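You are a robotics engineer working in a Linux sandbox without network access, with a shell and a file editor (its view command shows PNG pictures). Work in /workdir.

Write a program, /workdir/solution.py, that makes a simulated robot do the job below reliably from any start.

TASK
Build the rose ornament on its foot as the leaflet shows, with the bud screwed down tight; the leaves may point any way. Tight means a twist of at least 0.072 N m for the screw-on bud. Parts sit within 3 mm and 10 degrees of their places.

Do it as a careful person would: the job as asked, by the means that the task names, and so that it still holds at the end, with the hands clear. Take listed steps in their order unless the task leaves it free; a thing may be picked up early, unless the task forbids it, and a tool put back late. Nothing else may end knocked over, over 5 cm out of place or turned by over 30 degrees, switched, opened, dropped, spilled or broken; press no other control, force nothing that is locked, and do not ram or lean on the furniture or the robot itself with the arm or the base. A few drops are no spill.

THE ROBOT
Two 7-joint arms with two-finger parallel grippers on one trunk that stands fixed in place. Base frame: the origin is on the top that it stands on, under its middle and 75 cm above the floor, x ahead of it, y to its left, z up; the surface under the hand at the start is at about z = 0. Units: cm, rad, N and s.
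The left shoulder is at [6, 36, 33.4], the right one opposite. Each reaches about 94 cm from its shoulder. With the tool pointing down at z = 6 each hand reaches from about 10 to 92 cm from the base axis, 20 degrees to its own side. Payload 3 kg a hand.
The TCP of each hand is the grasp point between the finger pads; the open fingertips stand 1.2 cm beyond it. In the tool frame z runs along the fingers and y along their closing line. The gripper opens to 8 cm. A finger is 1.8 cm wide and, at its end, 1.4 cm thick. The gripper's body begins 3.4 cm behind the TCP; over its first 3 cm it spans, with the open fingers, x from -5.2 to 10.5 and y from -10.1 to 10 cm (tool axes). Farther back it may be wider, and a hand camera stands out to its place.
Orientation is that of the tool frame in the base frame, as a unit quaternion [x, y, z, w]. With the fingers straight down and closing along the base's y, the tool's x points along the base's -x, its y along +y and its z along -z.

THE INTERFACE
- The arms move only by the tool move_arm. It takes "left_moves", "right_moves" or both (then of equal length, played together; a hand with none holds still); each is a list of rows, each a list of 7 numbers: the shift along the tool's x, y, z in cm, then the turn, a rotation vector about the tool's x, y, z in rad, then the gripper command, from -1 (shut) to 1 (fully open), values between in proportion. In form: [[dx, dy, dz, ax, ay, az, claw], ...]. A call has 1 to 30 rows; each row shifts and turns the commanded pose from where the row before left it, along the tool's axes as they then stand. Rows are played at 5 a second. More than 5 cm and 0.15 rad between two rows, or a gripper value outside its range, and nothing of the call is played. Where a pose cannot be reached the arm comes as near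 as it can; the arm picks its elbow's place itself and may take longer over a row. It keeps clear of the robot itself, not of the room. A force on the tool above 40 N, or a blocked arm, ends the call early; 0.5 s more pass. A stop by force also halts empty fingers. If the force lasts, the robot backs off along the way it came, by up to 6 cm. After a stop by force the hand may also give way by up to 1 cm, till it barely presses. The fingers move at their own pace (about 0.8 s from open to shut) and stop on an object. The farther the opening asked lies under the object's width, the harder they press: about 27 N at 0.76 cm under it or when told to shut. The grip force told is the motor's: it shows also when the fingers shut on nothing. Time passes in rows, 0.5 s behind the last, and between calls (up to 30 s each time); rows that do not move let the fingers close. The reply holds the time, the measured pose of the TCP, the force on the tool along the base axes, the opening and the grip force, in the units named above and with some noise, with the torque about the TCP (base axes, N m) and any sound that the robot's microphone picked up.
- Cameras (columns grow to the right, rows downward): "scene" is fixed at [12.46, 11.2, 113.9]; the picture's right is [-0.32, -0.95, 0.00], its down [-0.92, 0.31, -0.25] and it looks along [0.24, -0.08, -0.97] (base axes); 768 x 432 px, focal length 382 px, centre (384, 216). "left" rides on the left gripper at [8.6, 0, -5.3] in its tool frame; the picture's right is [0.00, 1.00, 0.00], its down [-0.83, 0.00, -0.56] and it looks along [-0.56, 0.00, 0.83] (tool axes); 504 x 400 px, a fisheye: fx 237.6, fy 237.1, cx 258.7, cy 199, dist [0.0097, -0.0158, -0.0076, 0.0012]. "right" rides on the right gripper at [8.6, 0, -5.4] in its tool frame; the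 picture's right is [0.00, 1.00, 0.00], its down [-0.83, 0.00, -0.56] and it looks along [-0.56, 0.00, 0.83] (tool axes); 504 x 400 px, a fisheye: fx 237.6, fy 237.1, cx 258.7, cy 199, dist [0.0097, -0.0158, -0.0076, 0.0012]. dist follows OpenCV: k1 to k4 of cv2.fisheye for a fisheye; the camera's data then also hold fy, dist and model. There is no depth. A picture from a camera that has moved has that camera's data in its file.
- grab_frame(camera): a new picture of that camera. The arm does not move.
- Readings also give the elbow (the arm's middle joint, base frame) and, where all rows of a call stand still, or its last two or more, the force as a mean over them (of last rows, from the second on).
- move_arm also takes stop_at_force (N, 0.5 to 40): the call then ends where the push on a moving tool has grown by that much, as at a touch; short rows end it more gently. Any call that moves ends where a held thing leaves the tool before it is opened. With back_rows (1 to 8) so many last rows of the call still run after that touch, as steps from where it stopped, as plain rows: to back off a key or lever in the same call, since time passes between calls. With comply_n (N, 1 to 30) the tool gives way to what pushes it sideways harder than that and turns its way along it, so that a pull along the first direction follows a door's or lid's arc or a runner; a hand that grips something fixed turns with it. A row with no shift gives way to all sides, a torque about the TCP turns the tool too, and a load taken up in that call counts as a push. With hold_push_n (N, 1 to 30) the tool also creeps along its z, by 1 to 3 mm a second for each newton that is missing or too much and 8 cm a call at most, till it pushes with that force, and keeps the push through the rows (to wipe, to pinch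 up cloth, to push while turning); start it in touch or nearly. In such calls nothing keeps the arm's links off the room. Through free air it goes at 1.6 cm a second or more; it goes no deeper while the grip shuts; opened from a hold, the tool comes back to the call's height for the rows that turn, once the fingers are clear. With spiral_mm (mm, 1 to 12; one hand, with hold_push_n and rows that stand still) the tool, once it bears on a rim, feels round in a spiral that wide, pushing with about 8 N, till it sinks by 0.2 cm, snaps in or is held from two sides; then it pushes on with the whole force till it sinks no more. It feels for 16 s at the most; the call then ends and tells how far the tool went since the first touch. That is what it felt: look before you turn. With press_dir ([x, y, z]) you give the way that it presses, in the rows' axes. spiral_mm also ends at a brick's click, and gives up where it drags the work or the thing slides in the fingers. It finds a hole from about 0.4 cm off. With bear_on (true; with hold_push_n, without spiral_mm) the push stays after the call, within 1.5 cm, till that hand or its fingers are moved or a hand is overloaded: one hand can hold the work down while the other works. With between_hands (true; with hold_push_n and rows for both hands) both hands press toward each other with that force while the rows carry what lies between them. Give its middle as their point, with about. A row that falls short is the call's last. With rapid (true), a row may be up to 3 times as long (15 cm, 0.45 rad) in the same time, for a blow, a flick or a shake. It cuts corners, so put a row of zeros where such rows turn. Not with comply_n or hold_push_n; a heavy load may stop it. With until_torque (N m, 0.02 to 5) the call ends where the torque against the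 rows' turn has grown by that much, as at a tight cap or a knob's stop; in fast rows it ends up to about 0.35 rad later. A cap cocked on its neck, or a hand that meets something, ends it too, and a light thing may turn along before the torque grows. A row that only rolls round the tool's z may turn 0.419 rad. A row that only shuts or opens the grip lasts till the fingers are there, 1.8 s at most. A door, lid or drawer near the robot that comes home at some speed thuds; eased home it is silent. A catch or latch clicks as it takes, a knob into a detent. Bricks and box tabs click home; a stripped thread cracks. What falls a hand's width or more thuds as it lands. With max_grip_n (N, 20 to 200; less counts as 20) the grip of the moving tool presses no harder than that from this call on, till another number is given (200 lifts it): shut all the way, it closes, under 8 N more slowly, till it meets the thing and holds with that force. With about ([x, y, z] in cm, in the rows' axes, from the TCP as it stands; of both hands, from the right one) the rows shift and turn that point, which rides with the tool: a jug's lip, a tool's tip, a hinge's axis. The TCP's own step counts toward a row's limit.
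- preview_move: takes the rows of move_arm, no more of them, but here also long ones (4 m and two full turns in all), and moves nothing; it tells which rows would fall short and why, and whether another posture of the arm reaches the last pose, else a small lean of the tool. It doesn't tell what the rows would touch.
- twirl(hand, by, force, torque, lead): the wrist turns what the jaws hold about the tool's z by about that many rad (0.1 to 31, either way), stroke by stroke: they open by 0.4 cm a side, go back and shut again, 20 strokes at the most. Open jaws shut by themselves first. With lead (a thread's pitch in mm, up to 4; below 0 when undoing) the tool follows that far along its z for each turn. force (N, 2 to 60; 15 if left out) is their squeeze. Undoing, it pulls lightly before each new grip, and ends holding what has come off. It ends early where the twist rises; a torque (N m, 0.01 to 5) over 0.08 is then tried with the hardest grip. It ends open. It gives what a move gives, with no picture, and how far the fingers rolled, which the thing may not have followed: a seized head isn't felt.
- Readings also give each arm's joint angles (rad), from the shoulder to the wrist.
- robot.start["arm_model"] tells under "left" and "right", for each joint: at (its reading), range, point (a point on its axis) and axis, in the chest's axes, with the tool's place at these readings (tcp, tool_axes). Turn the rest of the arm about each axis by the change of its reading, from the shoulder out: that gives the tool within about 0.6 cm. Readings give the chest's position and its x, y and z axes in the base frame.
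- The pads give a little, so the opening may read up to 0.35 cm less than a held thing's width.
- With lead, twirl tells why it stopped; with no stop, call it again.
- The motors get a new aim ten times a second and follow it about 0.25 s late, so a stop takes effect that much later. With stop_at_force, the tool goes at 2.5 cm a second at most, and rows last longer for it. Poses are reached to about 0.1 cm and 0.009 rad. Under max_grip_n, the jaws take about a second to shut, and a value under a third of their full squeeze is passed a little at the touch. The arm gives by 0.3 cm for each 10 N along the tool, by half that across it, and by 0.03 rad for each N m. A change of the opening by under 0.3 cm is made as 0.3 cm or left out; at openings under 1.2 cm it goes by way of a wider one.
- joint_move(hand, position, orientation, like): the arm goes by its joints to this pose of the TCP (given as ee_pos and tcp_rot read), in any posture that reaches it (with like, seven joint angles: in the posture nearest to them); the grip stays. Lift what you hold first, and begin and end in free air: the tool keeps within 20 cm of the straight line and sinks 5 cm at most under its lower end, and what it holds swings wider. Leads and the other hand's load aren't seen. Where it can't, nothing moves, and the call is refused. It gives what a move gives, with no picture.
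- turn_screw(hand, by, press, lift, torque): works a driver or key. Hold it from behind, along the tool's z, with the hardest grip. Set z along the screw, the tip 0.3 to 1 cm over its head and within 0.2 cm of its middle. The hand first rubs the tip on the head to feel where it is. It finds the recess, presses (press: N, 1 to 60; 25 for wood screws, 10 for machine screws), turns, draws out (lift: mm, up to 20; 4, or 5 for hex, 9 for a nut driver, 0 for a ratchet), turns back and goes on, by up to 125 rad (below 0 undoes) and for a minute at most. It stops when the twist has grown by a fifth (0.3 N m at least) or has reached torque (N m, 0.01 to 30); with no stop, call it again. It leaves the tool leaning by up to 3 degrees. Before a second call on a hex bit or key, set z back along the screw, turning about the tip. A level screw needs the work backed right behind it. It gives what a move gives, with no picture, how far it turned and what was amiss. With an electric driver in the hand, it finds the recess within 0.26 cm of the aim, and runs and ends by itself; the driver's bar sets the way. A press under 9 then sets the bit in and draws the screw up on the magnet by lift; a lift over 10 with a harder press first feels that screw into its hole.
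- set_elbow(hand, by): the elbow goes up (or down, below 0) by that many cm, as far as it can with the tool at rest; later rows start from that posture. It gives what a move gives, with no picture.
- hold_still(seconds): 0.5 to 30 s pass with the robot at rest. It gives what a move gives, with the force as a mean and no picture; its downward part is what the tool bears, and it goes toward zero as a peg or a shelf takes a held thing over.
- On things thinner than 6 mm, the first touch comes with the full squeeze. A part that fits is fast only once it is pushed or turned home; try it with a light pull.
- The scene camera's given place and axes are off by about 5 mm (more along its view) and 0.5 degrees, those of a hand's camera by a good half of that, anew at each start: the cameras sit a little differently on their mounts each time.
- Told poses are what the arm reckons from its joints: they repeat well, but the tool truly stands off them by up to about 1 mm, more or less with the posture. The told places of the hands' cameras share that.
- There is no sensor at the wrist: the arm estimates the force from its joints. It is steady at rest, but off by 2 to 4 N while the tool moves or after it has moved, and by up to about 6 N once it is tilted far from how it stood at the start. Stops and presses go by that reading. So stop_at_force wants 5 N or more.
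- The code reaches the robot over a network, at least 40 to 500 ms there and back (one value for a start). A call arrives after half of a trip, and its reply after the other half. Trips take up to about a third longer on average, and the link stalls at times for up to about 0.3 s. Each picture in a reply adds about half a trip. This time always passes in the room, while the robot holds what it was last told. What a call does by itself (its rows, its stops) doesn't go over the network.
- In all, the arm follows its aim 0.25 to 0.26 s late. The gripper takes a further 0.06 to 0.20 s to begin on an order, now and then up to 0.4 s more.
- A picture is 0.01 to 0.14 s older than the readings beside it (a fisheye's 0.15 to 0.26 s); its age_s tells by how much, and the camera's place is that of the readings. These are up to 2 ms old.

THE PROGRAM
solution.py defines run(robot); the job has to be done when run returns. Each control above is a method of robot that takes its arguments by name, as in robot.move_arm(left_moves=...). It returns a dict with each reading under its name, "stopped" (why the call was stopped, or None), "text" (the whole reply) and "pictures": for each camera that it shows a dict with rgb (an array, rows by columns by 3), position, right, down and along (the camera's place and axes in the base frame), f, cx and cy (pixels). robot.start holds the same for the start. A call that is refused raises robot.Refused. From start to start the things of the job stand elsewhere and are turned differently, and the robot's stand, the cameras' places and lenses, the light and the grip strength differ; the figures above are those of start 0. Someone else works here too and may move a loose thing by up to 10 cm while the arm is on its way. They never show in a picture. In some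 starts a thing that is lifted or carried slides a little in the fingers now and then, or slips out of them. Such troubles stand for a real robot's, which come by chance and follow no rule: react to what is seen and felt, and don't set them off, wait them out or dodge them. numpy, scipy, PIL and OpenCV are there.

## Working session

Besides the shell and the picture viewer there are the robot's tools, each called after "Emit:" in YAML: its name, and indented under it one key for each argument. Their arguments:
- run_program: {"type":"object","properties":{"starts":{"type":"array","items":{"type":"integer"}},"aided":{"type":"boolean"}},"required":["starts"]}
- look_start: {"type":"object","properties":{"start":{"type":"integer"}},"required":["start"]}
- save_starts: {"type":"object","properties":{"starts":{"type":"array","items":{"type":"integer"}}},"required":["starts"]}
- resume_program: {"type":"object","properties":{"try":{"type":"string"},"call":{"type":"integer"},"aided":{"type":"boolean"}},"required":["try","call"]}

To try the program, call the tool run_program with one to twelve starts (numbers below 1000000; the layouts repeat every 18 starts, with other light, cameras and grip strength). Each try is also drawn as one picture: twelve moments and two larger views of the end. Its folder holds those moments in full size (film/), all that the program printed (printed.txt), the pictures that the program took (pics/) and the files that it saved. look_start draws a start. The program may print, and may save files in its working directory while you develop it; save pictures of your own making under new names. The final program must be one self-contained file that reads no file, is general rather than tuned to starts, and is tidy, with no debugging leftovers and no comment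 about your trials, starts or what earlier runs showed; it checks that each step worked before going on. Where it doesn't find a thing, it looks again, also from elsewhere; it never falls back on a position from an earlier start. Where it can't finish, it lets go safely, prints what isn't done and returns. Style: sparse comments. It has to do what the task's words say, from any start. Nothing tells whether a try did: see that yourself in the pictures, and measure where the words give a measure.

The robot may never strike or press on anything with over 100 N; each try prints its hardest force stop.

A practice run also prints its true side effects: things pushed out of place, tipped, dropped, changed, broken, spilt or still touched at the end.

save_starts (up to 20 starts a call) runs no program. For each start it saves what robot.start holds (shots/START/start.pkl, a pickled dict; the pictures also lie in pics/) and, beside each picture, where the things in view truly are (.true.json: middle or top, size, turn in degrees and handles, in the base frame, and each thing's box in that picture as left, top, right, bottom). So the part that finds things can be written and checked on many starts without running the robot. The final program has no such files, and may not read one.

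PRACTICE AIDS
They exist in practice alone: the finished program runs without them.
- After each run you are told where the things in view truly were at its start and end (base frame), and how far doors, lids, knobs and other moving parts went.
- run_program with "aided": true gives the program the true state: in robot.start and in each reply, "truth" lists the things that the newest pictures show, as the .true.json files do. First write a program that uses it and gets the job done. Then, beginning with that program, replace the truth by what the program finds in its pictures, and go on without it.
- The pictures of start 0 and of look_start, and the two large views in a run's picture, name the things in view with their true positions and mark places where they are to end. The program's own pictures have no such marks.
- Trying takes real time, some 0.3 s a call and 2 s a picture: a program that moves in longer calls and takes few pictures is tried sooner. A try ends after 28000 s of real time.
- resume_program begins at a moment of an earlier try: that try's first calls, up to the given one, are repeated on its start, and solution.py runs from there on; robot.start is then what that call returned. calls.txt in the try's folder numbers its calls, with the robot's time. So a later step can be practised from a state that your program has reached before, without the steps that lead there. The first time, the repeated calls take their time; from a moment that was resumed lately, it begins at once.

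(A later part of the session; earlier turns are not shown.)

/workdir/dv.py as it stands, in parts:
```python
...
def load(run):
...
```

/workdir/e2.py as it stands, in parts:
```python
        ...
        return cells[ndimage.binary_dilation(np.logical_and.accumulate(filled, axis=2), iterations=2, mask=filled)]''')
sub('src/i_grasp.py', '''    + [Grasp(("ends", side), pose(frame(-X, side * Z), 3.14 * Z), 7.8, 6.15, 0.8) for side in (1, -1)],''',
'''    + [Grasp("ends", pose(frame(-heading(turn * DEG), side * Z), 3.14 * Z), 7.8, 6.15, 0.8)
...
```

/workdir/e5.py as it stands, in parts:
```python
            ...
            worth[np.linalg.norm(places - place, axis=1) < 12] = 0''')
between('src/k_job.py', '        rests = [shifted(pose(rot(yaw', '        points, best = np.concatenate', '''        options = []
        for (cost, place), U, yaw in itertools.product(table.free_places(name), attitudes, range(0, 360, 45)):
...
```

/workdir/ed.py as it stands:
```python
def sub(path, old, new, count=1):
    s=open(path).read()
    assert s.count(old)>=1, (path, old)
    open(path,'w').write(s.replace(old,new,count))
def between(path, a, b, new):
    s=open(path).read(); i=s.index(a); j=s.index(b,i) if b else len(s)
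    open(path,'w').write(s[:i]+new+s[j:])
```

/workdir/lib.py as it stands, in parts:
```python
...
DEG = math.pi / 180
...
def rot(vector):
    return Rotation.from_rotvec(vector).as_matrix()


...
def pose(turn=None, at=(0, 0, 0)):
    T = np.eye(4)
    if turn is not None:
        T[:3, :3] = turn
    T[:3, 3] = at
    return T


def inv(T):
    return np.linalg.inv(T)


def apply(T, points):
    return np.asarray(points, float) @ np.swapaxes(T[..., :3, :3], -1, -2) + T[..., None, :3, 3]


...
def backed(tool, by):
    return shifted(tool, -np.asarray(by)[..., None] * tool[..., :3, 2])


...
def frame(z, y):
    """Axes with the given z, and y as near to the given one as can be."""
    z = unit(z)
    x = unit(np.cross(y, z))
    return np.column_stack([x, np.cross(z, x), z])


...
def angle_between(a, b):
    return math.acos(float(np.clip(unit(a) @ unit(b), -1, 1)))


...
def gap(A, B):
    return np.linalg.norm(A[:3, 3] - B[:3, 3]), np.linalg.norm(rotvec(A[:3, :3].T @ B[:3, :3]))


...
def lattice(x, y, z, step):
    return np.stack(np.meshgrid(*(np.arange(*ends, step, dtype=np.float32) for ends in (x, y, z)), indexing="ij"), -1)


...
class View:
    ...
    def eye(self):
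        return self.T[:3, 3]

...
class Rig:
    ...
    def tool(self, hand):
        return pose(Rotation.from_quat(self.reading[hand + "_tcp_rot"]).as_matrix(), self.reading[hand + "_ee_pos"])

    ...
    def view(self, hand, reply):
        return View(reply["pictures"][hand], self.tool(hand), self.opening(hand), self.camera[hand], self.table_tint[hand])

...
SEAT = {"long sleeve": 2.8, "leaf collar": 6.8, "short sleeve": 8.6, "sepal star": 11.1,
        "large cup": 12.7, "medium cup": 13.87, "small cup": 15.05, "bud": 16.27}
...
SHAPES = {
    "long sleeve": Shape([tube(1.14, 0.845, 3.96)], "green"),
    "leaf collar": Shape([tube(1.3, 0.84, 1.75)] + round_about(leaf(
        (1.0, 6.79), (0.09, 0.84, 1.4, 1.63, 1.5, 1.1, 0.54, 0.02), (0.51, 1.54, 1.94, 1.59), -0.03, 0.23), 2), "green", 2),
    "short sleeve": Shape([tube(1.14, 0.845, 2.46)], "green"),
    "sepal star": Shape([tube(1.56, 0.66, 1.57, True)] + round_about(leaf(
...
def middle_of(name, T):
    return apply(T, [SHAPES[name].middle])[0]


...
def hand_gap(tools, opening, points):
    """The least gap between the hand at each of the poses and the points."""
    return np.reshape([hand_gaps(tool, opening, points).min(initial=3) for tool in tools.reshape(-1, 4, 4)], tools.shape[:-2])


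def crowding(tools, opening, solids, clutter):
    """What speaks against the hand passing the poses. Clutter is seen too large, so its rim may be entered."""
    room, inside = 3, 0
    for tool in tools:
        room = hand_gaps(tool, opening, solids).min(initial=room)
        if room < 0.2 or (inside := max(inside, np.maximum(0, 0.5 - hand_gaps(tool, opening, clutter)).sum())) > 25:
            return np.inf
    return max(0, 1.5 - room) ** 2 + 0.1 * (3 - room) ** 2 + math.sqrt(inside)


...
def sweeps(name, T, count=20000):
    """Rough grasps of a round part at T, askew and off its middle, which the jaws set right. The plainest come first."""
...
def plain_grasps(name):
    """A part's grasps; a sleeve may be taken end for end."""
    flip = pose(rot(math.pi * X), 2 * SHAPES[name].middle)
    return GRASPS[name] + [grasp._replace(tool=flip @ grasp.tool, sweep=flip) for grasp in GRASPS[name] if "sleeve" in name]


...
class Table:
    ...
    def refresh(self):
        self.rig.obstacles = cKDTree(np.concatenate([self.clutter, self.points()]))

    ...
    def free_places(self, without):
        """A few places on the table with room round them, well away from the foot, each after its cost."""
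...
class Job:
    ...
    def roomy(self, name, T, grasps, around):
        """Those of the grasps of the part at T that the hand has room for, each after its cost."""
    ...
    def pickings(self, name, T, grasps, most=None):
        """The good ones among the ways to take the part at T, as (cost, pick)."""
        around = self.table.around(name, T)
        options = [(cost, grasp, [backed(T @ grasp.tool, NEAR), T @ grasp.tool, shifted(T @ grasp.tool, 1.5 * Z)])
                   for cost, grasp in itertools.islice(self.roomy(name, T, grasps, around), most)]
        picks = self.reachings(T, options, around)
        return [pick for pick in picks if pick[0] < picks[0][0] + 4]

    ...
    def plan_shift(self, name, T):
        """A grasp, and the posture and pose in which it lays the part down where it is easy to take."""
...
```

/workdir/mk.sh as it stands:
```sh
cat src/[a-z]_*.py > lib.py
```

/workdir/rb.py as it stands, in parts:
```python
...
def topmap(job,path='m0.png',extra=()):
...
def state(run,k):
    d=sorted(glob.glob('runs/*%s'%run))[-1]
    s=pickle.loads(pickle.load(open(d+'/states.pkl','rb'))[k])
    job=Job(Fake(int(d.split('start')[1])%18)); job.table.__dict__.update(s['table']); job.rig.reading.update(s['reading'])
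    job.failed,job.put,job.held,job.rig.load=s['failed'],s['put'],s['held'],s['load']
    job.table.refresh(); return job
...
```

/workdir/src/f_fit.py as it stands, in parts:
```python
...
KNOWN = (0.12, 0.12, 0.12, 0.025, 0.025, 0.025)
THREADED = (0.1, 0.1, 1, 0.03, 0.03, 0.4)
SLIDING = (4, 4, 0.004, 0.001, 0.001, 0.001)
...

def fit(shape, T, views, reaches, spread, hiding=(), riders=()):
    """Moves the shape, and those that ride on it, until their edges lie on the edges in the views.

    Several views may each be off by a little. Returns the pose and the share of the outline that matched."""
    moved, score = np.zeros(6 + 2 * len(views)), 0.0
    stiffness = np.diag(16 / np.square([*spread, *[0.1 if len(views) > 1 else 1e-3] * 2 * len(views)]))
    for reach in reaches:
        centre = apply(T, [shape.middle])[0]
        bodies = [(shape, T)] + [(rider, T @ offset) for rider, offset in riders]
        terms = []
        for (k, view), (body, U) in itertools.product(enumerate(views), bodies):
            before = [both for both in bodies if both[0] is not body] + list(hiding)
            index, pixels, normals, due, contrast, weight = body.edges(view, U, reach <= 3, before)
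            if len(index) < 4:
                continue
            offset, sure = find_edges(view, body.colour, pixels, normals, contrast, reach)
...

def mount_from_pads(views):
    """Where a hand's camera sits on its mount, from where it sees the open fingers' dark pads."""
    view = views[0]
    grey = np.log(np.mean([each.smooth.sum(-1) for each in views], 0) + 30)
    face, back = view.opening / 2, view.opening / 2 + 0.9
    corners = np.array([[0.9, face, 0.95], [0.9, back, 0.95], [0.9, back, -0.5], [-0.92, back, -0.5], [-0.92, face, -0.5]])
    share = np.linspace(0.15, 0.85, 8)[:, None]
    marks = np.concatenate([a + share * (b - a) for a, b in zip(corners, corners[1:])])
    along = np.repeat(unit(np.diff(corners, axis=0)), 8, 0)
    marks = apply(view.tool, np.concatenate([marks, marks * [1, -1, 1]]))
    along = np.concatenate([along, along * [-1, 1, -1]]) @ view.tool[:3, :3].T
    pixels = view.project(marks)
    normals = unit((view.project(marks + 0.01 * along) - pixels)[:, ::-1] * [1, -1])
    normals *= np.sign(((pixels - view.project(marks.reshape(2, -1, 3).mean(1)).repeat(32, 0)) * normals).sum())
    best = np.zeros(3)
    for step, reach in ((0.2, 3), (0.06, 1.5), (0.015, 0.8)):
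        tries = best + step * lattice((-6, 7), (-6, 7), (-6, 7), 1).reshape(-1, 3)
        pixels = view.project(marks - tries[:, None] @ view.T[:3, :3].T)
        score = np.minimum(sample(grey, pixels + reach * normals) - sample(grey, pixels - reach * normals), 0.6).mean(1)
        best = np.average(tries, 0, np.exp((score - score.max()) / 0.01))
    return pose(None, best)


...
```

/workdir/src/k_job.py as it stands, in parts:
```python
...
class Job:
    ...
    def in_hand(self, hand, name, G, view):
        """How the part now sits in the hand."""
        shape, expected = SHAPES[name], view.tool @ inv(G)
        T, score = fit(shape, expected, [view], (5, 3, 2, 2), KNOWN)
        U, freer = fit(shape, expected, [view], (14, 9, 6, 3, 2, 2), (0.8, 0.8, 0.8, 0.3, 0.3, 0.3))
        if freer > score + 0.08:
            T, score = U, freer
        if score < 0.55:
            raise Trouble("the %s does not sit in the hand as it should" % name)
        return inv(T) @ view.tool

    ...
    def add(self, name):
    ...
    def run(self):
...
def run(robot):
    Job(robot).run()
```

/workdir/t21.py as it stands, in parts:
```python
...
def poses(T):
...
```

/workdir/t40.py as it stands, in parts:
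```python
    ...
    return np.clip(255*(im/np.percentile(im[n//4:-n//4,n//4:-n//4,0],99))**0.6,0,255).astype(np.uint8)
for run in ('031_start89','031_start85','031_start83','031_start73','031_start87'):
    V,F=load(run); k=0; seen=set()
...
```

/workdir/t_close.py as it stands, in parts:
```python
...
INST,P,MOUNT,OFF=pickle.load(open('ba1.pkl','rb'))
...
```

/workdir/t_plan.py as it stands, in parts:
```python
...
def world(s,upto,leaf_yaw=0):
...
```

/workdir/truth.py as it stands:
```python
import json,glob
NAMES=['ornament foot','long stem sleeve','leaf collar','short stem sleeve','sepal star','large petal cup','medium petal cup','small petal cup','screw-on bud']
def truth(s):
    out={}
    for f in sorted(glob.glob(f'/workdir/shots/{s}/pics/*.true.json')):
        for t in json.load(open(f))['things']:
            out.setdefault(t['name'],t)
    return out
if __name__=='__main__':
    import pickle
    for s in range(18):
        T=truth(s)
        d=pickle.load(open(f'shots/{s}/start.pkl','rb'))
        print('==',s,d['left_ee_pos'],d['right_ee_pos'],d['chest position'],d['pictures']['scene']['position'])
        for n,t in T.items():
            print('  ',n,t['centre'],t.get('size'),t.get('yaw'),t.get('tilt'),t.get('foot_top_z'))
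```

```bash
cd /workdir; python3 - <<'E'
from ed import *
sub('src/f_fit.py','''def fit(shape, T, views, reaches, spread, hiding=(), riders=()):''','''def fit(shape, T, views, reaches, spread, hiding=(), riders=(), axes=np.eye(3)):''')
sub('src/f_fit.py','''    for reach in reaches:
        centre = apply(T''','''    stiffness[:6, :6] = np.kron(np.eye(2), axes) @ stiffness[:6, :6] @ np.kron(np.eye(2), axes.T)
    for reach in reaches:
        centre = apply(T''')
sub('src/f_fit.py','THREADED =','SLID = (0.6, 0.25, 0.6, 0.06, 0.2, 0.06)\nTHREADED =')
sub('src/f_fit.py','''def mount_from_pads(''','''def between_fingers(shape, T, view):
    """Fits a held part, which may have slid or swung between the pads. Returns a score and the pose."""
    def judged(by, spread):
        start = view.tool @ pose(rot(by[1] * Y), by * [1, 0, 1]) @ inv(view.tool) @ T
        U, score = fit(shape, start, [view], (6, 4, 3, 2, 2), spread, axes=view.tool[:3, :3])
        return score - 0.04 * (spread is SLID) - np.dot(gap(T, U), (0.04, 0.3)), U

    best = max((judged(np.zeros(3), spread) for spread in (KNOWN, SLID)), key=first)
    if best[0] < 0.75:
        slides = itertools.product(np.arange(-1.5, 1.6, 0.5), (0, 0.2, -0.2), np.arange(-1.5, 1.6, 0.75))
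        best = max(best, *(judged(np.array(by), SLID) for by in slides), key=first)
    return best


def mount_from_pads(''')
between('src/k_job.py','''        shape, expected = SHAPES[name], view.tool @ inv(G)''','''        if score < 0.55:''','''        score, T = between_fingers(SHAPES[name], view.tool @ inv(G), view)
''')
E
./mk.sh; cat > t49.py <<'E'
from dv import *
import time
from multiprocessing import Pool
def rel(name,T,v,tr):
    t=tr.get(name)
    if t is None: return np.zeros(3),''
    sh=SHAPES[name]; c=middle_of(name,T)
    if sh.fold:
        R=rot(t['yaw']*DEG*Z); p=apply(T,sh.points)@R; c=R@((p.min(0)+p.max(0))/2) if t['tilt']<3 else c
    return (c-t['centre'])@v.tool[:3,:3],'t%.0f/%s'%(math.degrees(angle_between(T[:3,2],Z)),t['tilt'])
def one(run):
    V,F=load(run); out=[]; last={}; seen=set()
    for k,(who,name,T,vs,sc) in enumerate(F):
        if who.startswith('in_hand') and vs[0] not in seen and vs[0]>=0:
            seen.add(vs[0]); v=V[vs[0]]['view']
            if 'thread' in who: continue
            E=T if 'take' in who else v.tool@inv(last[name]); t0=time.time()
            a,A=between_fingers(SHAPES[name],E,v); e,tt=rel(name,A,v,V[vs[0]]['truth'])
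            out.append((name,a,e,'%s #%d %s %s %.2f(%.2f/%.1f) %s %s %.1fs'%(run[-7:],k,name[:5],who[8:12],a,gap(A,E)[0],math.degrees(gap(A,E)[1]),e,tt,time.time()-t0),who[8:12]))
            last[name]=inv(A)@v.tool
    return out
if __name__=='__main__':
    runs=[r[5:] for r in sorted(glob.glob('runs/031*')+glob.glob('runs/028*'))]
    with Pool(2) as P: R=sum(P.map(one,runs),[])
    for n,a,e,s,w in R:
        if a<0.7 or np.linalg.norm(e)>0.27: print(s)
    for n in SEAT:
        r=[x for x in R if x[0]==n]; e=np.array([x[2] for x in r if x[4]=='put_'])
        print(n,np.percentile([x[1] for x in r],[0,10,50]),e.mean(0),e.std(0))
E
time python3 t49.py
```

```text
start69 #126 bud take 0.63(0.21/0.8) [ 0.01 -0.04 -0.03] t90/89 1.3s
start69 #143 bud take 0.48(1.45/10.6) [ 1.67  0.04 -0.38] t101/89 1.1s
start69 #160 bud take 0.61(0.11/0.7) [ 0.12  0.05 -0.07] t89/89 1.2s
start69 #162 bud shif 0.63(0.15/0.7) [0.1  0.07 0.03] t90/89 1.1s
start69 #168 bud take 0.57(1.30/12.8) [ 0.85  0.02 -0.02] t79/89 1.0s
start69 #170 bud put_ 0.72(0.02/0.2) [ 0.8   0.01 -0.05] t7/174 1.4s
start69 #258 bud take 0.59(0.04/0.3) [ 0.24  0.01 -0.12] t92/89 1.4s
start69 #260 bud put_ 0.58(0.02/0.1) [ 0.1   0.01 -0.14] t1/179 1.5s
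start73 #122 small take 0.54(0.15/2.1) [-0.18 -0.04 -0.05] t1/2 2.5s
start73 #124 small put_ 0.63(0.12/2.8) [-0.02  0.08 -0.03] t4/0 2.3s
start73 #167 bud put_ 0.68(0.39/2.5) [ 0.05 -0.09 -0.06] t2/2 1.1s
start83 #38 sepal take 0.93(0.07/0.2) [-0.34 -0.07 -0.  ] t26/26 0.0s
start85 #104 bud take 0.66(0.12/1.0) [ 0.16  0.07 -0.04] t86/89 1.0s
start87 #61 large put_ 0.48(1.04/4.1) [-0.04  0.24  0.23] t4/4 1.3s
start87 #115 bud take 0.67(0.22/1.2) [-0.12 -0.04  0.08] t98/99 0.9s
long sleeve [0.78 0.81 0.89] [ 0.05 -0.01 -0.05] [0.05 0.04 0.05]
leaf collar [0.87 0.9  0.91] [ 0.02 -0.01 -0.04] [0.04 0.06 0.04]
short sleeve [0.72 0.77 0.85] [ 0.07 -0.02 -0.06] [0.06 0.04 0.03]
sepal star [0.82 0.87 0.91] [ 0.   -0.01 -0.02] [0.05 0.05 0.05]
large cup [0.48 0.81 0.86] [-0.01  0.   -0.03] [0.05 0.09 0.11]
medium cup [0.85 0.86 0.88] [ 0.02 -0.01 -0.02] [0.04 0.05 0.03]
small cup [0.54 0.75 0.81] [-0.01 -0.01 -0.01] [0.04 0.05 0.06]
bud [0.48 0.65 0.81] [ 0.08 -0.01 -0.04] [0.18 0.05 0.05]
real	0m24.608s
user	0m42.741s
sys	0m1.278s
```

```bash
cd /workdir; python3 - <<'E'
from ed import *
sub('src/f_fit.py',''', riders=(), axes=np.eye(3)):''',''', riders=()):''')
sub('src/f_fit.py','''    stiffness[:6, :6] = np.kron(np.eye(2), axes) @ stiffness[:6, :6] @ np.kron(np.eye(2), axes.T)
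''','')
sub('src/f_fit.py','SLID = (0.6, 0.25, 0.6, 0.06, 0.2, 0.06)','SLID = (0.8, 0.8, 0.8, 0.3, 0.3, 0.3)')
between('src/f_fit.py','def between_fingers(','def mount_from_pads(','''def between_fingers(shape, T, view):
    """Fits a held part, which may have slid or swung between the pads. Returns a score and the pose."""
    def judged(start, spread, reaches):
        U, score = fit(shape, start, [view], (*reaches, 3, 2, 2), spread)
        return score - 0.04 * (spread is SLID) - np.dot(gap(T, U), (0.04, 0.3)), U

    best = max(judged(T, KNOWN, [5]), judged(T, SLID, [5]), judged(T, SLID, [14, 9, 6]), key=first)
    if best[0] < 0.72:
        for x, z, swing in itertools.product((0, -0.6, 0.6, -1.2, 1.2), (0, -0.8, 0.8, -1.6, 1.6), (0, -0.2, 0.2)):
            start = view.tool @ pose(rot(swing * Y), (x, 0, z)) @ inv(view.tool) @ T
            best = max(best, judged(start, SLID, [9, 5]), key=first)
    return best


''')
E
./mk.sh; time python3 t49.py
```

```text
start69 #126 bud take 0.62(0.22/1.1) [ 0.01 -0.03 -0.03] t90/89 1.0s
start69 #143 bud take 0.48(0.40/18.3) [0.22 0.1  0.97] t107/89 0.9s
start69 #160 bud take 0.60(0.01/0.1) [ 0.16  0.04 -0.13] t90/89 0.8s
start69 #162 bud shif 0.59(0.02/0.0) [ 0.27  0.04 -0.09] t90/89 0.9s
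start69 #168 bud take 0.58(0.40/1.8) [-0.17 -0.01  0.14] t93/89 0.9s
start69 #170 bud put_ 0.64(0.01/0.1) [-0.23 -0.01  0.1 ] t8/174 1.0s
start69 #258 bud take 0.61(0.85/6.9) [ 0.88  0.05 -0.29] t85/89 0.8s
start69 #260 bud put_ 0.73(0.01/0.0) [ 0.72  0.07 -0.3 ] t7/179 0.0s
start83 #38 sepal take 0.93(0.07/0.2) [-0.34 -0.07 -0.  ] t26/26 0.1s
start85 #104 bud take 0.64(0.04/0.1) [ 0.12  0.09 -0.06] t87/89 0.7s
long sleeve [0.78 0.81 0.89] [ 0.06 -0.01 -0.05] [0.05 0.04 0.05]
leaf collar [0.87 0.9  0.91] [ 0.02 -0.01 -0.04] [0.04 0.06 0.04]
short sleeve [0.73 0.77 0.86] [ 0.08 -0.02 -0.07] [0.06 0.04 0.03]
sepal star [0.83 0.87 0.91] [ 0.   -0.01 -0.02] [0.05 0.05 0.05]
large cup [0.75 0.81 0.86] [ 0.   -0.   -0.05] [0.05 0.08 0.08]
medium cup [0.85 0.86 0.88] [ 0.02 -0.01 -0.02] [0.04 0.05 0.03]
small cup [0.76 0.79 0.82] [-0.01 -0.02 -0.  ] [0.05 0.04 0.06]
bud [0.48 0.64 0.81] [ 0.06 -0.   -0.05] [0.18 0.06 0.08]
real	0m16.894s
user	0m29.616s
sys	0m1.104s
```

```bash
cd /workdir; grep -an "^take\|^Trouble\|^shift\|^plan_\|->" runs/031_start82/log.txt | tail -42 | cut -c1-170; cat t21.py; sed -n 1,30p t_plan.py
```

```text
8:take long sleeve: left kind (3.0, 38) sweep 0.0/0.00 lift [ 0.   0.  10.1] q [ 0.26 -0.12  0.    2.69 -0.56  1.1  -0.48]
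10:Trouble: the long sleeve has been moved
19:take long sleeve: left kind (2.9, 50) sweep 0.0/0.00 lift [ 0.  0. 10.] q [ 0.66 -0.06  0.    2.69 -0.51  1.3  -0.3 ]
33:take leaf collar: left kind (1.8, 0) sweep 0.0/0.00 lift [ 0.   0.  10.1] q [ 1.3   0.19  0.    2.31 -0.    0.64 -1.23]
51:take short sleeve: left kind (2.0, 38) sweep 0.0/0.00 lift [ 0.    0.   10.34] q [1.01 0.73 0.   1.42 0.15 1.63 0.24]
66:take sepal star: right kind (1, 0) sweep 0.0/0.00 lift [ 6.22 -6.51 10.1 ] q [ 1.23  0.25  0.    2.22  0.    0.66 -0.94]
81:take large cup: right kind (-1, 0) sweep 0.0/0.00 lift [ 8.98  0.62 10.1 ] q [1.08 0.62 0.01 1.66 0.73 0.64 0.12]
96:take medium cup: left kind (-1, 0) sweep 0.0/0.00 lift [ 0.   0.  10.1] q [ 1.22  0.45 -0.02  1.97 -0.27  0.36 -1.06]
117:take small cup: left kind (1, 0) sweep 0.0/0.00 lift [ 0.    0.   10.51] q [ 0.76 -0.38 -0.    2.87 -0.19  0.73  0.91]
134:shift ['bud']  t=0 call 358 cpu 52
135:plan_shift ['bud']  t=0 call 358 cpu 52
136:  -> left sweep rest [46.92 31.18  1.62] axis [-0.93 -0.37 -0.  ]
137:take bud: left kind sweep sweep 1.4/0.07 lift [8.1  3.92 8.87] q [ 1.18  0.92  0.    1.13  0.13  1.07 -0.13]
141:Trouble: the bud lies the other way round
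159:shift ['bud']  t=0 call 415 cpu 74
160:plan_shift ['bud']  t=0 call 415 cpu 74
161:plan_drag ['bud']  t=0 call 415 cpu 78
162:  -> left by [4.5  7.79 0.  ] lift [ 0.    0.   20.71] q [ 1.26  0.67  0.03  1.43  0.2   0.43 -0.67]
172:Trouble: the bud is not where it was seen
189:shift ['bud']  t=0 call 485 cpu 106
190:plan_shift ['bud']  t=0 call 485 cpu 106
191:plan_drag ['bud']  t=0 call 485 cpu 110
192:  -> left by [1.56 8.86 0.  ] lift [6.91 5.76 8.53] q [1.22 0.75 0.01 1.54 1.04 0.36 1.31]
202:Trouble: the bud is not where it was seen
221:shift ['bud']  t=0 call 557 cpu 139
222:plan_shift ['bud']  t=0 call 557 cpu 139
223:plan_drag ['bud']  t=0 call 557 cpu 144
224:  -> left by [1.56 8.86 0.  ] lift [6.91 5.76 8.51] q [1.23 0.75 0.01 1.54 1.   0.35 1.21]
233:Trouble: the bud is not where it was seen
251:shift ['bud']  t=0 call 616 cpu 173
252:plan_shift ['bud']  t=0 call 616 cpu 173
253:plan_drag ['bud']  t=0 call 616 cpu 179
254:  -> left by [-0.78  4.43  0.  ] lift [ 8.82 -1.78  8.49] q [ 1.14  0.99  0.12  1.17  0.41  0.36 -1.21]
265:shift ['bud']  t=0 call 631 cpu 205
266:plan_shift ['bud']  t=0 call 631 cpu 205
267:plan_drag ['bud']  t=0 call 631 cpu 208
268:  -> left by [6.89 5.79 0.  ] lift [4.87 7.57 8.61] q [ 1.16  0.62  0.01  1.57  0.41  1.27 -1.84]
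277:Trouble: the bud is not where it was seen
from rb import *
from t_plan import *
from multiprocessing import Pool
ref=state('026_start55',2).table.clutter
ref=ref[(ref[:,1]<-44)|(ref[:,0]>43)]
def poses(T):
    out={}
    for n,t in T.items():
        if n not in TRUE or TRUE[n]=='foot': continue
        name=TRUE[n]; sh=SHAPES[name]; c=np.array(t['centre'],float)
        if t['tilt']<8: out[name]=pose(rot((t['yaw']+18*(sh.fold==5))*DEG*Z),[c[0],c[1],t['foot_top_z'][0]])
        elif t['tilt']>75 and sh.fold==0: out[name]=lying(name,c,(t['yaw']-90)*DEG)
        else: out[name]=pose(rot((t['yaw']+18*(sh.fold==5))*DEG*Z),[c[0],c[1],0.9]); t['odd']=1
    return out
def one(s):
    job,T=world(s,'long sleeve'); t=job.table; t.clutter=ref
    t.loose={n:[(0,P)] for n,P in poses(T).items()}; t.refresh(); out='%d lamp %s:'%(s,T.get('nail lamp',{}).get('centre'))
    names=list(SEAT)
    if np.linalg.norm(t.from_stem('bud',t.loose['bud'][0][1]))<HEMMED: names=['bud']+names[:-1]
    for n in names:
        if n not in t.loose: out+=' %s unseen'%n; continue
        W=t.loose[n][0][1]; P=job.pickings(n,W,plain_grasps(n))
        if not P or P[0][0]>3: out+=' | %s %s'%(n,'%.1f(%d) %s %s'%(P[0][0],len(P),P[0][1].hand,P[0][1].grasp.kind) if P else 'NONE')
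        if (not P or P[0][0]>4) and SHAPES[n].fold==0:
            t0=time.time(); P=job.pickings(n,W,sweeps(n,W),80)
            if P: out+=' sweep %.1f(%d) %s z %s op %.1f %.0fs'%(P[0][0],len(P),P[0][1].hand,(W@P[0][1].grasp.tool)[:3,2],P[0][1].grasp.opening,time.time()-t0)
        if not P:
            t0=time.time()
            try: p=job.plan_drag(n,t.loose[n][0][1]); W=t.loose[n][0][1]@p.grasp.tool; out+=' drag %s by %s z %s y %s lift %s %.0fs'%(p.hand,p.grasp.kind,W[:3,2],W[:3,1],p.lift,time.time()-t0)
            except Trouble as e: out+=' '+str(e)
        del t.loose[n]; t.refresh()
    return out
if __name__=='__main__':
    with Pool(2) as P:
        for r in P.imap(one,[int(a) for a in sys.argv[1:]] or range(18)): print(r)
import pickle,sys,time
from lib import *
from truth import truth
np.set_printoptions(precision=2, suppress=True, linewidth=200)
TRUE = {'ornament foot':'foot','long stem sleeve':'long sleeve','leaf collar':'leaf collar','short stem sleeve':'short sleeve','sepal star':'sepal star','large petal cup':'large cup','medium petal cup':'medium cup','small petal cup':'small cup','screw-on bud':'bud'}
class Fake:
    def __init__(s,n): s.start=pickle.load(open(f'shots/{n}/start.pkl','rb'))
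def world(s,upto,leaf_yaw=0):
    job=Job(Fake(s)); t=job.table; T=truth(s)
    f=T['ornament foot']; t.foot=pose(rot((f['yaw']+18)*DEG*Z),[*f['centre'][:2],0])
    for n in list(SEAT)[:list(SEAT).index(upto)]:
        t.built[n]=pose(rot(leaf_yaw*DEG*Z) if n=='leaf collar' else None,SEAT[n]*Z)
    pts=[np.array([[200.,0,0]])]
    for n,x in T.items():
        if n in TRUE or not x.get('size') or x['foot_top_z'][1]<2: continue
        a,b,c=np.array(x['size'])/2+1
        if x['tilt']>20: a=b=max(a,b,c)-1
        p=lattice((-a,a+.1),(-b,b+.1),(1.5,x['foot_top_z'][1]+2),1.0).reshape(-1,3)
        pts.append(apply(pose(rot(x['yaw']*DEG*Z),[*x['centre'][:2],0]),p))
    t.clutter=np.concatenate(pts)
    for h in HANDS: job.rig.reading[h+'_joint angles']=list(job.rig.rest(h,0))
    t.refresh()
    return job,T
def lying(name,centre,a,z=None):
    R=frame(heading(a),np.cross(heading(a),Z)); c=np.array(centre,float)
    return pose(R,c-R@SHAPES[name].middle)
if __name__=='__main__':
    job,T=world(0,'bud',-90)
    V,F=pickle.load(open('runs/018_start0/dev.pkl','rb'))
    for i in (114,115):
```

```bash
cd /workdir; cat > t50.py <<'E'
from rb import *
import time
run=sys.argv[1]; name=sys.argv[2]
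for k in map(int,sys.argv[3:]):
    job=state(run,k)
    if name not in job.table.loose: print(k,'not loose'); continue
    T=job.table.loose[name][0][1]
    if abs(T[2,2])<0.7: T=pose(frame(T[:3, 2], np.cross(T[:3, 2], Z)), T[:3, 3])
    around=job.table.around(name,T); t0=time.time()
    r=list(itertools.islice(job.roomy(name,T,sweeps(name,T),around),400))
    p=job.pickings(name,T,sweeps(name,T),80)
    print(k,middle_of(name,T),T[:3,2],'roomy',len(r),'picks',len(p),[(round(c,1),x.hand) for c,x in p[:4]],'%.0fs'%(time.time()-t0))
topmap(job)
E
python3 t50.py 031_start82 bud 1 2 3 4
```

```text
1 [ 23.89 -42.73   2.51] [ 0.4  -0.92 -0.  ] roomy 1 picks 1 [(np.float64(11.6), 'left')] 16s
2 [ 23.84 -42.26   2.39] [-0.37  0.92  0.08] roomy 2 picks 1 [(np.float64(10.4), 'left')] 11s
3 not loose
4 not loose
```

View /workdir/m0.png

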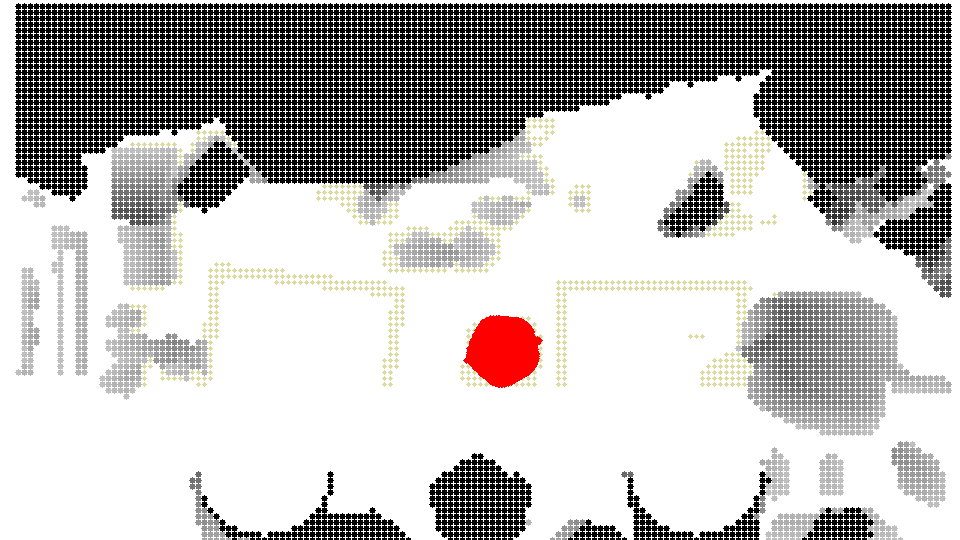

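```bash
cd /workdir; for r in 73 85 87 89; do echo "== $r"; grep -an "^take.*sweep s\|^Trouble\|^plan_drag\|by \[\|^recover" runs/031_start$r/log.txt | cut -c1-150; done; python3 dv.py 031_start82 v68 v69 v70 v71; grep -an "bud" runs/031_start82/log.txt | sed -n 1,14p | cut -c1-150
```

```text
== 73
1:recover []  t=2 call 2 cpu 0
61:plan_drag ['short sleeve']  t=0 call 149 cpu 34
62:  -> left by [4.5  7.79 0.  ] lift [ 8.36  3.32 10.1 ] q [ 1.17  0.8   0.04  1.38  1.33  0.82 -3.2 ]
73:Trouble: the short sleeve is not where it was seen
74:recover []  t=0 call 173 cpu 53
89:plan_drag ['short sleeve']  t=0 call 223 cpu 110
90:  -> left by [1.56 8.86 0.  ] lift [7.46 5.03 8.96] q [ 1.12  0.75  0.01  1.42  0.6   1.25 -1.82]
155:Trouble: the left hand did not get there: stopped in row 6 (left hand): the held thing left the tool; the commanded pose is now the measured one
156:recover []  t=672 call 361 cpu 137
231:Trouble: the bud does not sit in the hand as it should
232:recover []  t=0 call 530 cpu 176
380:Trouble: the bud does not go on the stem
381:recover []  t=1263 call 791 cpu 186
417:Trouble: the bud does not sit in the hand as it should
418:recover []  t=0 call 888 cpu 196
== 85
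1:recover []  t=3 call 2 cpu 0
51:take short sleeve: left kind sweep sweep 1.4/0.39 lift [ 0.    0.   10.69] q [ 1.28  0.96  0.    1.03  0.3   1.05 -0.05]
166:Trouble: the bud does not sit in the hand as it should
167:recover []  t=0 call 419 cpu 124
== 87
1:recover []  t=3 call 2 cpu 0
33:Trouble: the fingers can't get round the leaf collar
34:recover []  t=163 call 98 cpu 18
143:plan_drag ['bud']  t=0 call 377 cpu 61
144:  -> left by [-0.78  4.43  0.  ] lift [ 0.   0.  20.8] q [ 1.18  0.76 -0.    1.08 -0.32  1.23  0.82]
154:Trouble: the bud is not where it was seen
155:recover []  t=0 call 394 cpu 71
175:take bud: left kind sweep sweep 0.3/0.10 lift [ 0.    0.   20.84] q [ 1.22  0.76 -0.01  1.18 -0.26  1.03  1.34]
199:Trouble: the bud does not sit in the hand as it should
200:recover []  t=0 call 496 cpu 102
226:Trouble: the bud does not sit in the hand as it should
227:recover []  t=0 call 567 cpu 110
270:Trouble: the bud does not sit in the hand as it should
271:recover []  t=0 call 667 cpu 120
== 89
1:recover []  t=3 call 2 cpu 0
136:Trouble: the bud does not sit in the hand as it should
137:recover []  t=0 call 327 cpu 34
130:add ['bud']  t=0 call 345 cpu 51
131:   fit#93 best_rest<inspect bud v[68, 69] 0.85 moved 0.36/6.3 err [ 0.02 -0.06 -0.13] tilt 95/87
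132:   fit#94 either_way<inspect bud v[68, 69] 0.84 moved 0.01/0.1 err [ 0.02 -0.06 -0.13] tilt 95/87
133:   fit#95 either_way<inspect bud v[68, 69] 0.83 moved 0.06/0.4 err [-0.06  0.14 -0.11] tilt 85/87
134:shift ['bud']  t=0 call 358 cpu 52
135:plan_shift ['bud']  t=0 call 358 cpu 52
137:take bud: left kind sweep sweep 1.4/0.07 lift [8.1  3.92 8.87] q [ 1.18  0.92  0.    1.13  0.13  1.07 -0.13]
138:   fit#96 confirm<take bud v[70] 0.61 moved 0.09/1.4 err [-0.06  0.15 -0.11] tilt 85/87
139:   fit#97 either_way<confirm bud v[70] 0.62 moved 0.02/0.2 err [-0.06  0.16 -0.11] tilt 85/87
140:   fit#98 either_way<confirm bud v[70] 0.77 moved 0.11/0.3 err [ 0.03 -0.09 -0.12] tilt 95/87
141:Trouble: the bud lies the other way round
155:add ['bud']  t=0 call 403 cpu 73
156:   fit#110 best_rest<inspect bud v[81, 82] 0.88 moved 0.25/11.9 err [ 0.01 -0.08 -0.23] tilt 93/87
157:   fit#111 either_way<inspect bud v[81, 82] 0.85 moved 0.00/0.1 err [ 0.01 -0.08 -0.23] tilt 93/87
```

View /workdir/m0.png

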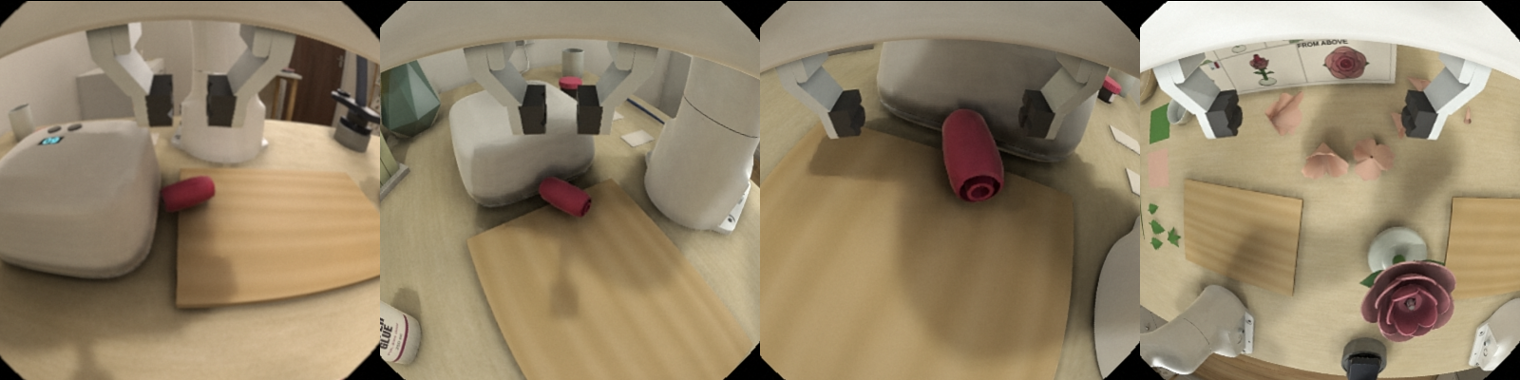

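```bash
cd /workdir; python3 - <<'E'
from ed import *
sub('src/i_grasp.py','def crowding(tools, opening, solids, clutter):','def crowding(tools, opening, solids, clutter, leeway=25):')
sub('src/i_grasp.py','.sum())) > 25:','.sum())) > leeway:')
E
./mk.sh; cat > t51.py <<'E'
from rb import *
from t_plan import *
from t21 import poses
from multiprocessing import Pool
import lib
def lamp(T):
    x=T['nail lamp']; a,b,c=np.array(x['size'])/2
    p=lattice((-a,a+.01),(-b,b+.01),(0,2*c+.01),0.35).reshape(-1,3)
    r=3.0; d=np.maximum(0,np.abs(p-[0,0,0])-[a-r,b-r,2*c-r]); n=np.linalg.norm(d,axis=1)
    p=p[(n<=r)&(n>r-0.5)]
    return apply(pose(rot(x['yaw']*DEG*Z),[*x['centre'][:2],0]),p)
def one(a):
    s,name,run=a
    job,T=world(s,'long sleeve'); t=job.table; c=state(run,1).table.clutter; t.clutter=c[(c[:,1]<-42)|(c[:,0]>43)]
    L=lamp(truth(10))
    t.loose={n:[(0,P)] for n,P in poses(T).items() if list(SEAT).index(n)>=list(SEAT).index(name)}; t.refresh(); W=t.loose[name][0][1]
    out='%d %s %s %s:'%(s,name,run,middle_of(name,W)); base=t.around
    for lee in (25,60,150):
        t.around=lambda n,T,lee=lee: base(n,T)+[lee]
        t0=time.time(); P=job.pickings(name,W,plain_grasps(name))+job.pickings(name,W,sweeps(name,W),80); P.sort(key=first)
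        out+='\n   %d: n%d %.0fs'%(lee,len(P),time.time()-t0)
        for c,p in P[:3]:
            U=W@p.grasp.tool; out+=' | %.1f %s %s true gap %.1f'%(c,p.hand[0],p.grasp.kind,hand_gap(np.array([U,backed(U,2),backed(U,3.5)]),p.grasp.opening,L).min())
    return out
if __name__=='__main__':
    print(truth(10)['nail lamp'])
    jobs=[(s,n,r) for s,n in ((1,'short sleeve'),(13,'short sleeve'),(15,'short sleeve'),(15,'bud'),(10,'bud'),(17,'bud')) for r in ('031_start82','031_start87')]
    with Pool(2) as P:
        for r in P.imap(one,jobs): print(r)
E
time python3 t51.py
```

```text
Traceback (most recent call last):
  File "/workdir/t51.py", line 26, in <module>
    print(truth(10)['nail lamp'])
          ~~~~~~~~~^^^^^^^^^^^^^
KeyError: 'nail lamp'

real	0m0.553s
user	0m0.677s
sys	0m0.064s
```

```bash
cd /workdir; python3 - <<'E'
from truth import truth
for s in range(18):
    T=truth(s)
    print(s,[ (k,v['centre'],v['size'],v['yaw']) for k,v in T.items() if 'lamp' in k])
E
```

```text
0 []
1 [('nail lamp', [24.9, -56.4, 5.0], [21.0, 19.7, 9.9], -90.0)]
2 []
3 []
4 []
5 []
6 []
7 []
8 []
9 []
10 []
11 []
12 []
13 []
14 []
15 []
16 []
17 []
```

```bash
cd /workdir; sed -i "s/lamp(truth(10))/lamp(truth(1))/; /print(truth(10)/d" t51.py; time python3 t51.py
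```

```text
1 short sleeve 031_start82 [ 18.9  -43.3    2.13]:
   25: n0 6s
   60: n0 7s
   150: n0 7s
1 short sleeve 031_start87 [ 18.9  -43.3    2.13]:
   25: n0 6s
   60: n0 7s
   150: n0 7s
13 short sleeve 031_start82 [ 22.6  -42.9    2.13]:
   25: n27 9s | 7.5 r sweep true gap -0.4 | 7.5 r (2.4, 58) true gap -1.0 | 7.9 r sweep true gap -0.1
   60: n48 10s | 7.5 r sweep true gap -0.4 | 7.5 r (2.4, 58) true gap -1.0 | 7.9 r sweep true gap -0.1
   150: n37 8s | 7.5 r sweep true gap -0.4 | 7.5 r (2.4, 58) true gap -1.0 | 7.9 r sweep true gap -0.1
13 short sleeve 031_start87 [ 22.6  -42.9    2.13]:
   25: n13 8s | 9.1 l sweep true gap 0.5 | 9.8 r sweep true gap -0.1 | 10.0 l sweep true gap -0.5
   60: n40 9s | 9.1 l sweep true gap 0.5 | 9.6 r (2.4, 58) true gap -1.0 | 9.8 r sweep true gap -0.1
   150: n43 9s | 9.6 r (2.4, 58) true gap -1.0 | 9.8 r sweep true gap -0.1 | 10.0 l sweep true gap -0.5
15 short sleeve 031_start82 [ 23.8  -40.6    2.13]:
   25: n37 12s | 4.3 l sweep true gap 2.4 | 4.5 l sweep true gap 1.7 | 4.8 l sweep true gap 1.6
   60: n41 10s | 5.4 l (1.9, 25) true gap -0.9 | 5.4 l sweep true gap 0.2 | 5.5 l sweep true gap -0.4
   150: n21 7s | 5.4 l (1.9, 25) true gap -0.9 | 5.5 l sweep true gap -0.4 | 5.9 l sweep true gap -0.7
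15 short sleeve 031_start87 [ 23.8  -40.6    2.13]:
   25: n37 12s | 4.2 l sweep true gap 1.7 | 4.5 l sweep true gap 2.4 | 4.5 l sweep true gap 1.6
   60: n31 11s | 5.2 l sweep true gap 1.3 | 5.2 l sweep true gap 1.2 | 5.5 l sweep true gap 0.9
   150: n17 7s | 6.4 l sweep true gap 0.3 | 6.6 l sweep true gap 0.3 | 6.8 l sweep true gap -0.4
15 bud 031_start82 [ 37.7 -37.9   1.8]:
   25: n75 2s | 2.4 l sweep true gap -0.4 | 2.6 l sweep true gap -0.4 | 2.8 r (3.2, 90) true gap -0.7
   60: n68 2s | 2.4 l sweep true gap -0.4 | 2.6 l sweep true gap -0.4 | 2.8 r (3.2, 90) true gap -0.7
   150: n62 2s | 2.4 l sweep true gap -0.4 | 2.8 r (3.2, 90) true gap -0.7 | 2.8 r (3.2, -90) true gap -0.7
15 bud 031_start87 [ 37.7 -37.9   1.8]:
   25: n84 2s | 3.6 l (3.2, -90) true gap 1.5 | 3.6 r (3.2, -90) true gap 1.5 | 3.7 l (3.2, 90) true gap 1.5
   60: n65 2s | 3.6 l (3.2, -90) true gap 1.5 | 3.6 r (3.2, -90) true gap 1.5 | 3.7 l (3.2, 90) true gap 1.5
   150: n52 2s | 3.6 l (3.2, -90) true gap 1.5 | 3.6 r (3.2, -90) true gap 1.5 | 3.7 l (3.2, 90) true gap 1.5
10 bud 031_start82 [ 23.9 -42.4   2.5]:
   25: n6 6s | 9.8 l sweep true gap 0.5 | 10.7 l sweep true gap -0.1 | 11.6 r sweep true gap -0.1
   60: n7 6s | 9.8 l sweep true gap 0.5 | 10.7 l sweep true gap -0.1 | 11.6 r sweep true gap -0.1
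   150: n7 7s | 9.8 l sweep true gap 0.5 | 10.7 l sweep true gap -0.1 | 11.6 r sweep true gap -0.1
10 bud 031_start87 [ 23.9 -42.4   2.5]:
   25: n8 6s | 8.2 l sweep true gap 0.2 | 8.7 l sweep true gap 0.5 | 9.1 l sweep true gap 0.2
   60: n8 6s | 8.2 l sweep true gap 0.2 | 8.7 l sweep true gap 0.5 | 9.1 l sweep true gap 0.2
   150: n8 7s | 8.2 l sweep true gap 0.2 | 8.7 l sweep true gap 0.5 | 9.1 l sweep true gap 0.2
17 bud 031_start82 [ 23.9 -37.3   2.5]:
   25: n116 5s | 2.9 r sweep true gap 3.0 | 3.3 r sweep true gap 3.0 | 3.4 r sweep true gap 3.0
   60: n107 5s | 2.9 r sweep true gap 3.0 | 3.3 r sweep true gap 3.0 | 3.4 r sweep true gap 3.0
   150: n93 5s | 2.9 r sweep true gap 3.0 | 3.3 r sweep true gap 3.0 | 3.4 r sweep true gap 3.0
17 bud 031_start87 [ 23.9 -37.3   2.5]:
   25: n108 5s | 3.0 r sweep true gap 3.0 | 3.3 r sweep true gap 3.0 | 3.4 r sweep true gap 3.0
   60: n105 5s | 3.0 r sweep true gap 3.0 | 3.3 r sweep true gap 3.0 | 3.4 r sweep true gap 3.0
   150: n82 4s | 3.0 r sweep true gap 3.0 | 3.3 r sweep true gap 3.0 | 3.4 r sweep true gap 3.0
real	1m57.095s
user	3m50.281s
sys	0m0.168s
```

```bash
cd /workdir; python3 - <<'E'
from ed import *
sub('src/i_grasp.py',', leeway=25):','):')
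sub('src/i_grasp.py','.sum())) > leeway:','.sum())) > 25:')
E
./mk.sh; sed -n 136,176p runs/031_start87/log.txt | cut -c1-190; cat > t52.py <<'E'
from rb import *
import time
run,k,fi=sys.argv[1],int(sys.argv[2]),int(sys.argv[3])
V,F=load(run); who,name,T,ids,sc=F[fi]; print(who,name,sc)
job=state(run,k); t=job.table
if len(sys.argv)>4: t.clutter=state(run,int(sys.argv[4])).table.clutter
if abs(T[2,2])<0.7: T=pose(frame(T[:3, 2], np.cross(T[:3, 2], Z)), T[:3, 3])
t.loose[name]=[(0,T)]; t.refresh(); job.failed=[]
around=t.around(name,T); print(middle_of(name,T),T[:3,2],apply(T,SHAPES[name].points)[:,2].min())
for nm,g in (('plain',lambda:plain_grasps(name)),('sweeps',lambda:sweeps(name,T))):
    r=list(itertools.islice(job.roomy(name,T,g(),around),80)); p=job.pickings(name,T,g(),80)
    print(nm,'roomy',len(r),'picks',len(p),[(round(float(c),1),x.hand,x.grasp.kind) for c,x in p[:4]])
print(t.free_places(name)); p=job.plan_shift(name,T); print(p and (p[0].hand,p[0].grasp.kind))
topmap(job)
E
```

```text
   fit#93 on_stem<add small cup v[67] 0.70 moved 0.07/2.5 err [-0.02 -0.    0.06] tilt 0/0 dyaw 0
add ['bud']  t=0 call 365 cpu 44
   fit#94 best_rest<inspect bud v[68, 69] 0.78 moved 0.22/15.7 err [ 0.12 -0.06  0.01] tilt 100/100
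   fit#95 either_way<inspect bud v[68, 69] 0.64 moved 0.08/0.2 err [ 0.19 -0.01  0.  ] tilt 100/100
   fit#96 either_way<inspect bud v[68, 69] 0.72 moved 0.12/0.1 err [-0.14 -0.05  0.03] tilt 80/100
shift ['bud']  t=0 call 377 cpu 45
plan_shift ['bud']  t=0 call 377 cpu 45
plan_drag ['bud']  t=0 call 377 cpu 61
  -> left by [-0.78  4.43  0.  ] lift [ 0.   0.  20.8] q [ 1.18  0.76 -0.    1.08 -0.32  1.23  0.82]
  call 378 joint_move swing<reach<travel<drag [ 40.58 -33.49  28.82] F[-0.3, -0.8, 1.0] M[0.26, -0.05, 0.25] w3.77  []
  call 379 move_arm play<jaws<drag<shift [ 40.57 -33.5   28.79] F[-0.3, -0.8, 0.9] M[0.26, -0.05, 0.25] w7.99  []
  call 380 move_arm play<line<feel<drag [ 40.47 -33.58  13.86] F[-0.1, -0.8, 2.2] M[0.38, 0.15, 0.27] w7.99  []
  call 381 move_arm play<line<feel<drag [ 40.39 -33.65   7.97] F[0.7, -0.8, 0.4] M[0.21, 0.05, 0.25] w7.99  []
  call 382 move_arm play<line<feel<drag [ 40.62 -33.55   5.6 ] F[0.0, -1.0, 1.5] M[0.29, -0.17, 0.13] w7.99 stopped in row 15 (left hand): the force on the tool changed by as much as was ask
  call 383 move_arm play<line<feel<drag [ 40.51 -33.65   5.57] F[0.3, -1.2, 5.6] M[0.17, -0.06, 0.16] w7.96  []
  call 384 move_arm play<line<drag<shift [ 39.74 -29.03   5.11] F[0.7, -1.4, 1.9] M[0.2, 0.01, 0.19] w7.99  []
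add ['bud']  t=703 call 385 cpu 70
   fit#97 best_rest<inspect bud v[70, 71] 0.00 moved 0.77/10.5 err [-0.57  3.87 -0.18] tilt 90/99
Trouble: the bud is not where it was seen
recover []  t=0 call 394 cpu 71
survey []  t=0 call 394 cpu 71
   fit#98 fit_ornament<find_foot foot v[75, 76, 72, 73] 0.66 moved 0.11/0.0 err [-0.07  0.04 -0.  ] tilt 0/0 dyaw -2
   fit#99 fit_ornament<find_foot foot v[75, 76, 72, 73] 0.66 moved 0.34/0.0 err [-0.07  0.04 -0.  ] tilt 0/0 dyaw -2
   fit#100 fit_ornament<find_foot foot v[76, 78, 77, 75] 0.10 moved 0.10/0.0 err [-26.74 -25.58  -0.  ] tilt 0/0 dyaw -2
   fit#101 fit_ornament<find_foot foot v[78, 77, 76, 75] 0.11 moved 0.35/0.0 err [ -8.27 -46.08   0.  ] tilt 0/0 dyaw -2
   fit#102 fit_ornament<measure_foot foot v[79, 80, 81] 0.76 moved 0.14/0.0 err [0.07 0.03 0.  ] tilt 0/0 dyaw -2
   fit#103 fit_ornament<measure_foot foot v[79, 80, 81] 0.44 moved 0.01/0.2 err [0.07 0.04 0.  ] tilt 0/0 dyaw 34
   fit#104 fit_ornament<measure_foot foot v[79, 80, 81] 0.44 moved 0.02/0.9 err [0.07 0.05 0.  ] tilt 0/0 dyaw -25
   fit#105 fit_ornament<measure_foot foot v[79, 80, 81] 0.65 moved 0.01/9.0 err [0.08 0.04 0.  ] tilt 0/0 dyaw -5
   fit#106 fit_ornament<measure_foot foot v[79, 80, 81] 0.75 moved 0.00/0.1 err [0.07 0.02 0.  ] tilt 0/0 dyaw -2
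   fit#107 fit_ornament<measure_foot foot v[79, 80, 81] 0.69 moved 0.02/9.4 err [0.09 0.02 0.  ] tilt 0/0 dyaw 1
   fit#108 fit_ornament<measure_foot foot v[79, 80, 81] 0.46 moved 0.02/1.5 err [0.09 0.03 0.  ] tilt 0/0 dyaw 20
add ['bud']  t=0 call 433 cpu 77
   fit#109 best_rest<inspect bud v[82, 83] 0.83 moved 0.23/2.3 err [ 0.06  0.03 -0.01] tilt 100/99
   fit#110 either_way<inspect bud v[82, 83] 0.77 moved 0.07/0.1 err [ 0.02  0.08 -0.01] tilt 100/99
   fit#111 either_way<inspect bud v[82, 83] 0.81 moved 0.12/0.2 err [-0.19  0.06  0.01] tilt 80/99
shift ['bud']  t=0 call 442 cpu 78
plan_shift ['bud']  t=0 call 442 cpu 78
  -> left sweep rest [34.05 28.39  1.62] axis [-0.65 -0.76  0.  ]
take bud: left kind sweep sweep 0.3/0.10 lift [ 0.    0.   20.84] q [ 1.22  0.76 -0.01  1.18 -0.26  1.03  1.34]
   fit#112 confirm<take bud v[84] 0.77 moved 0.10/0.5 err [-0.07  0.07 -0.02] tilt 100/99
```

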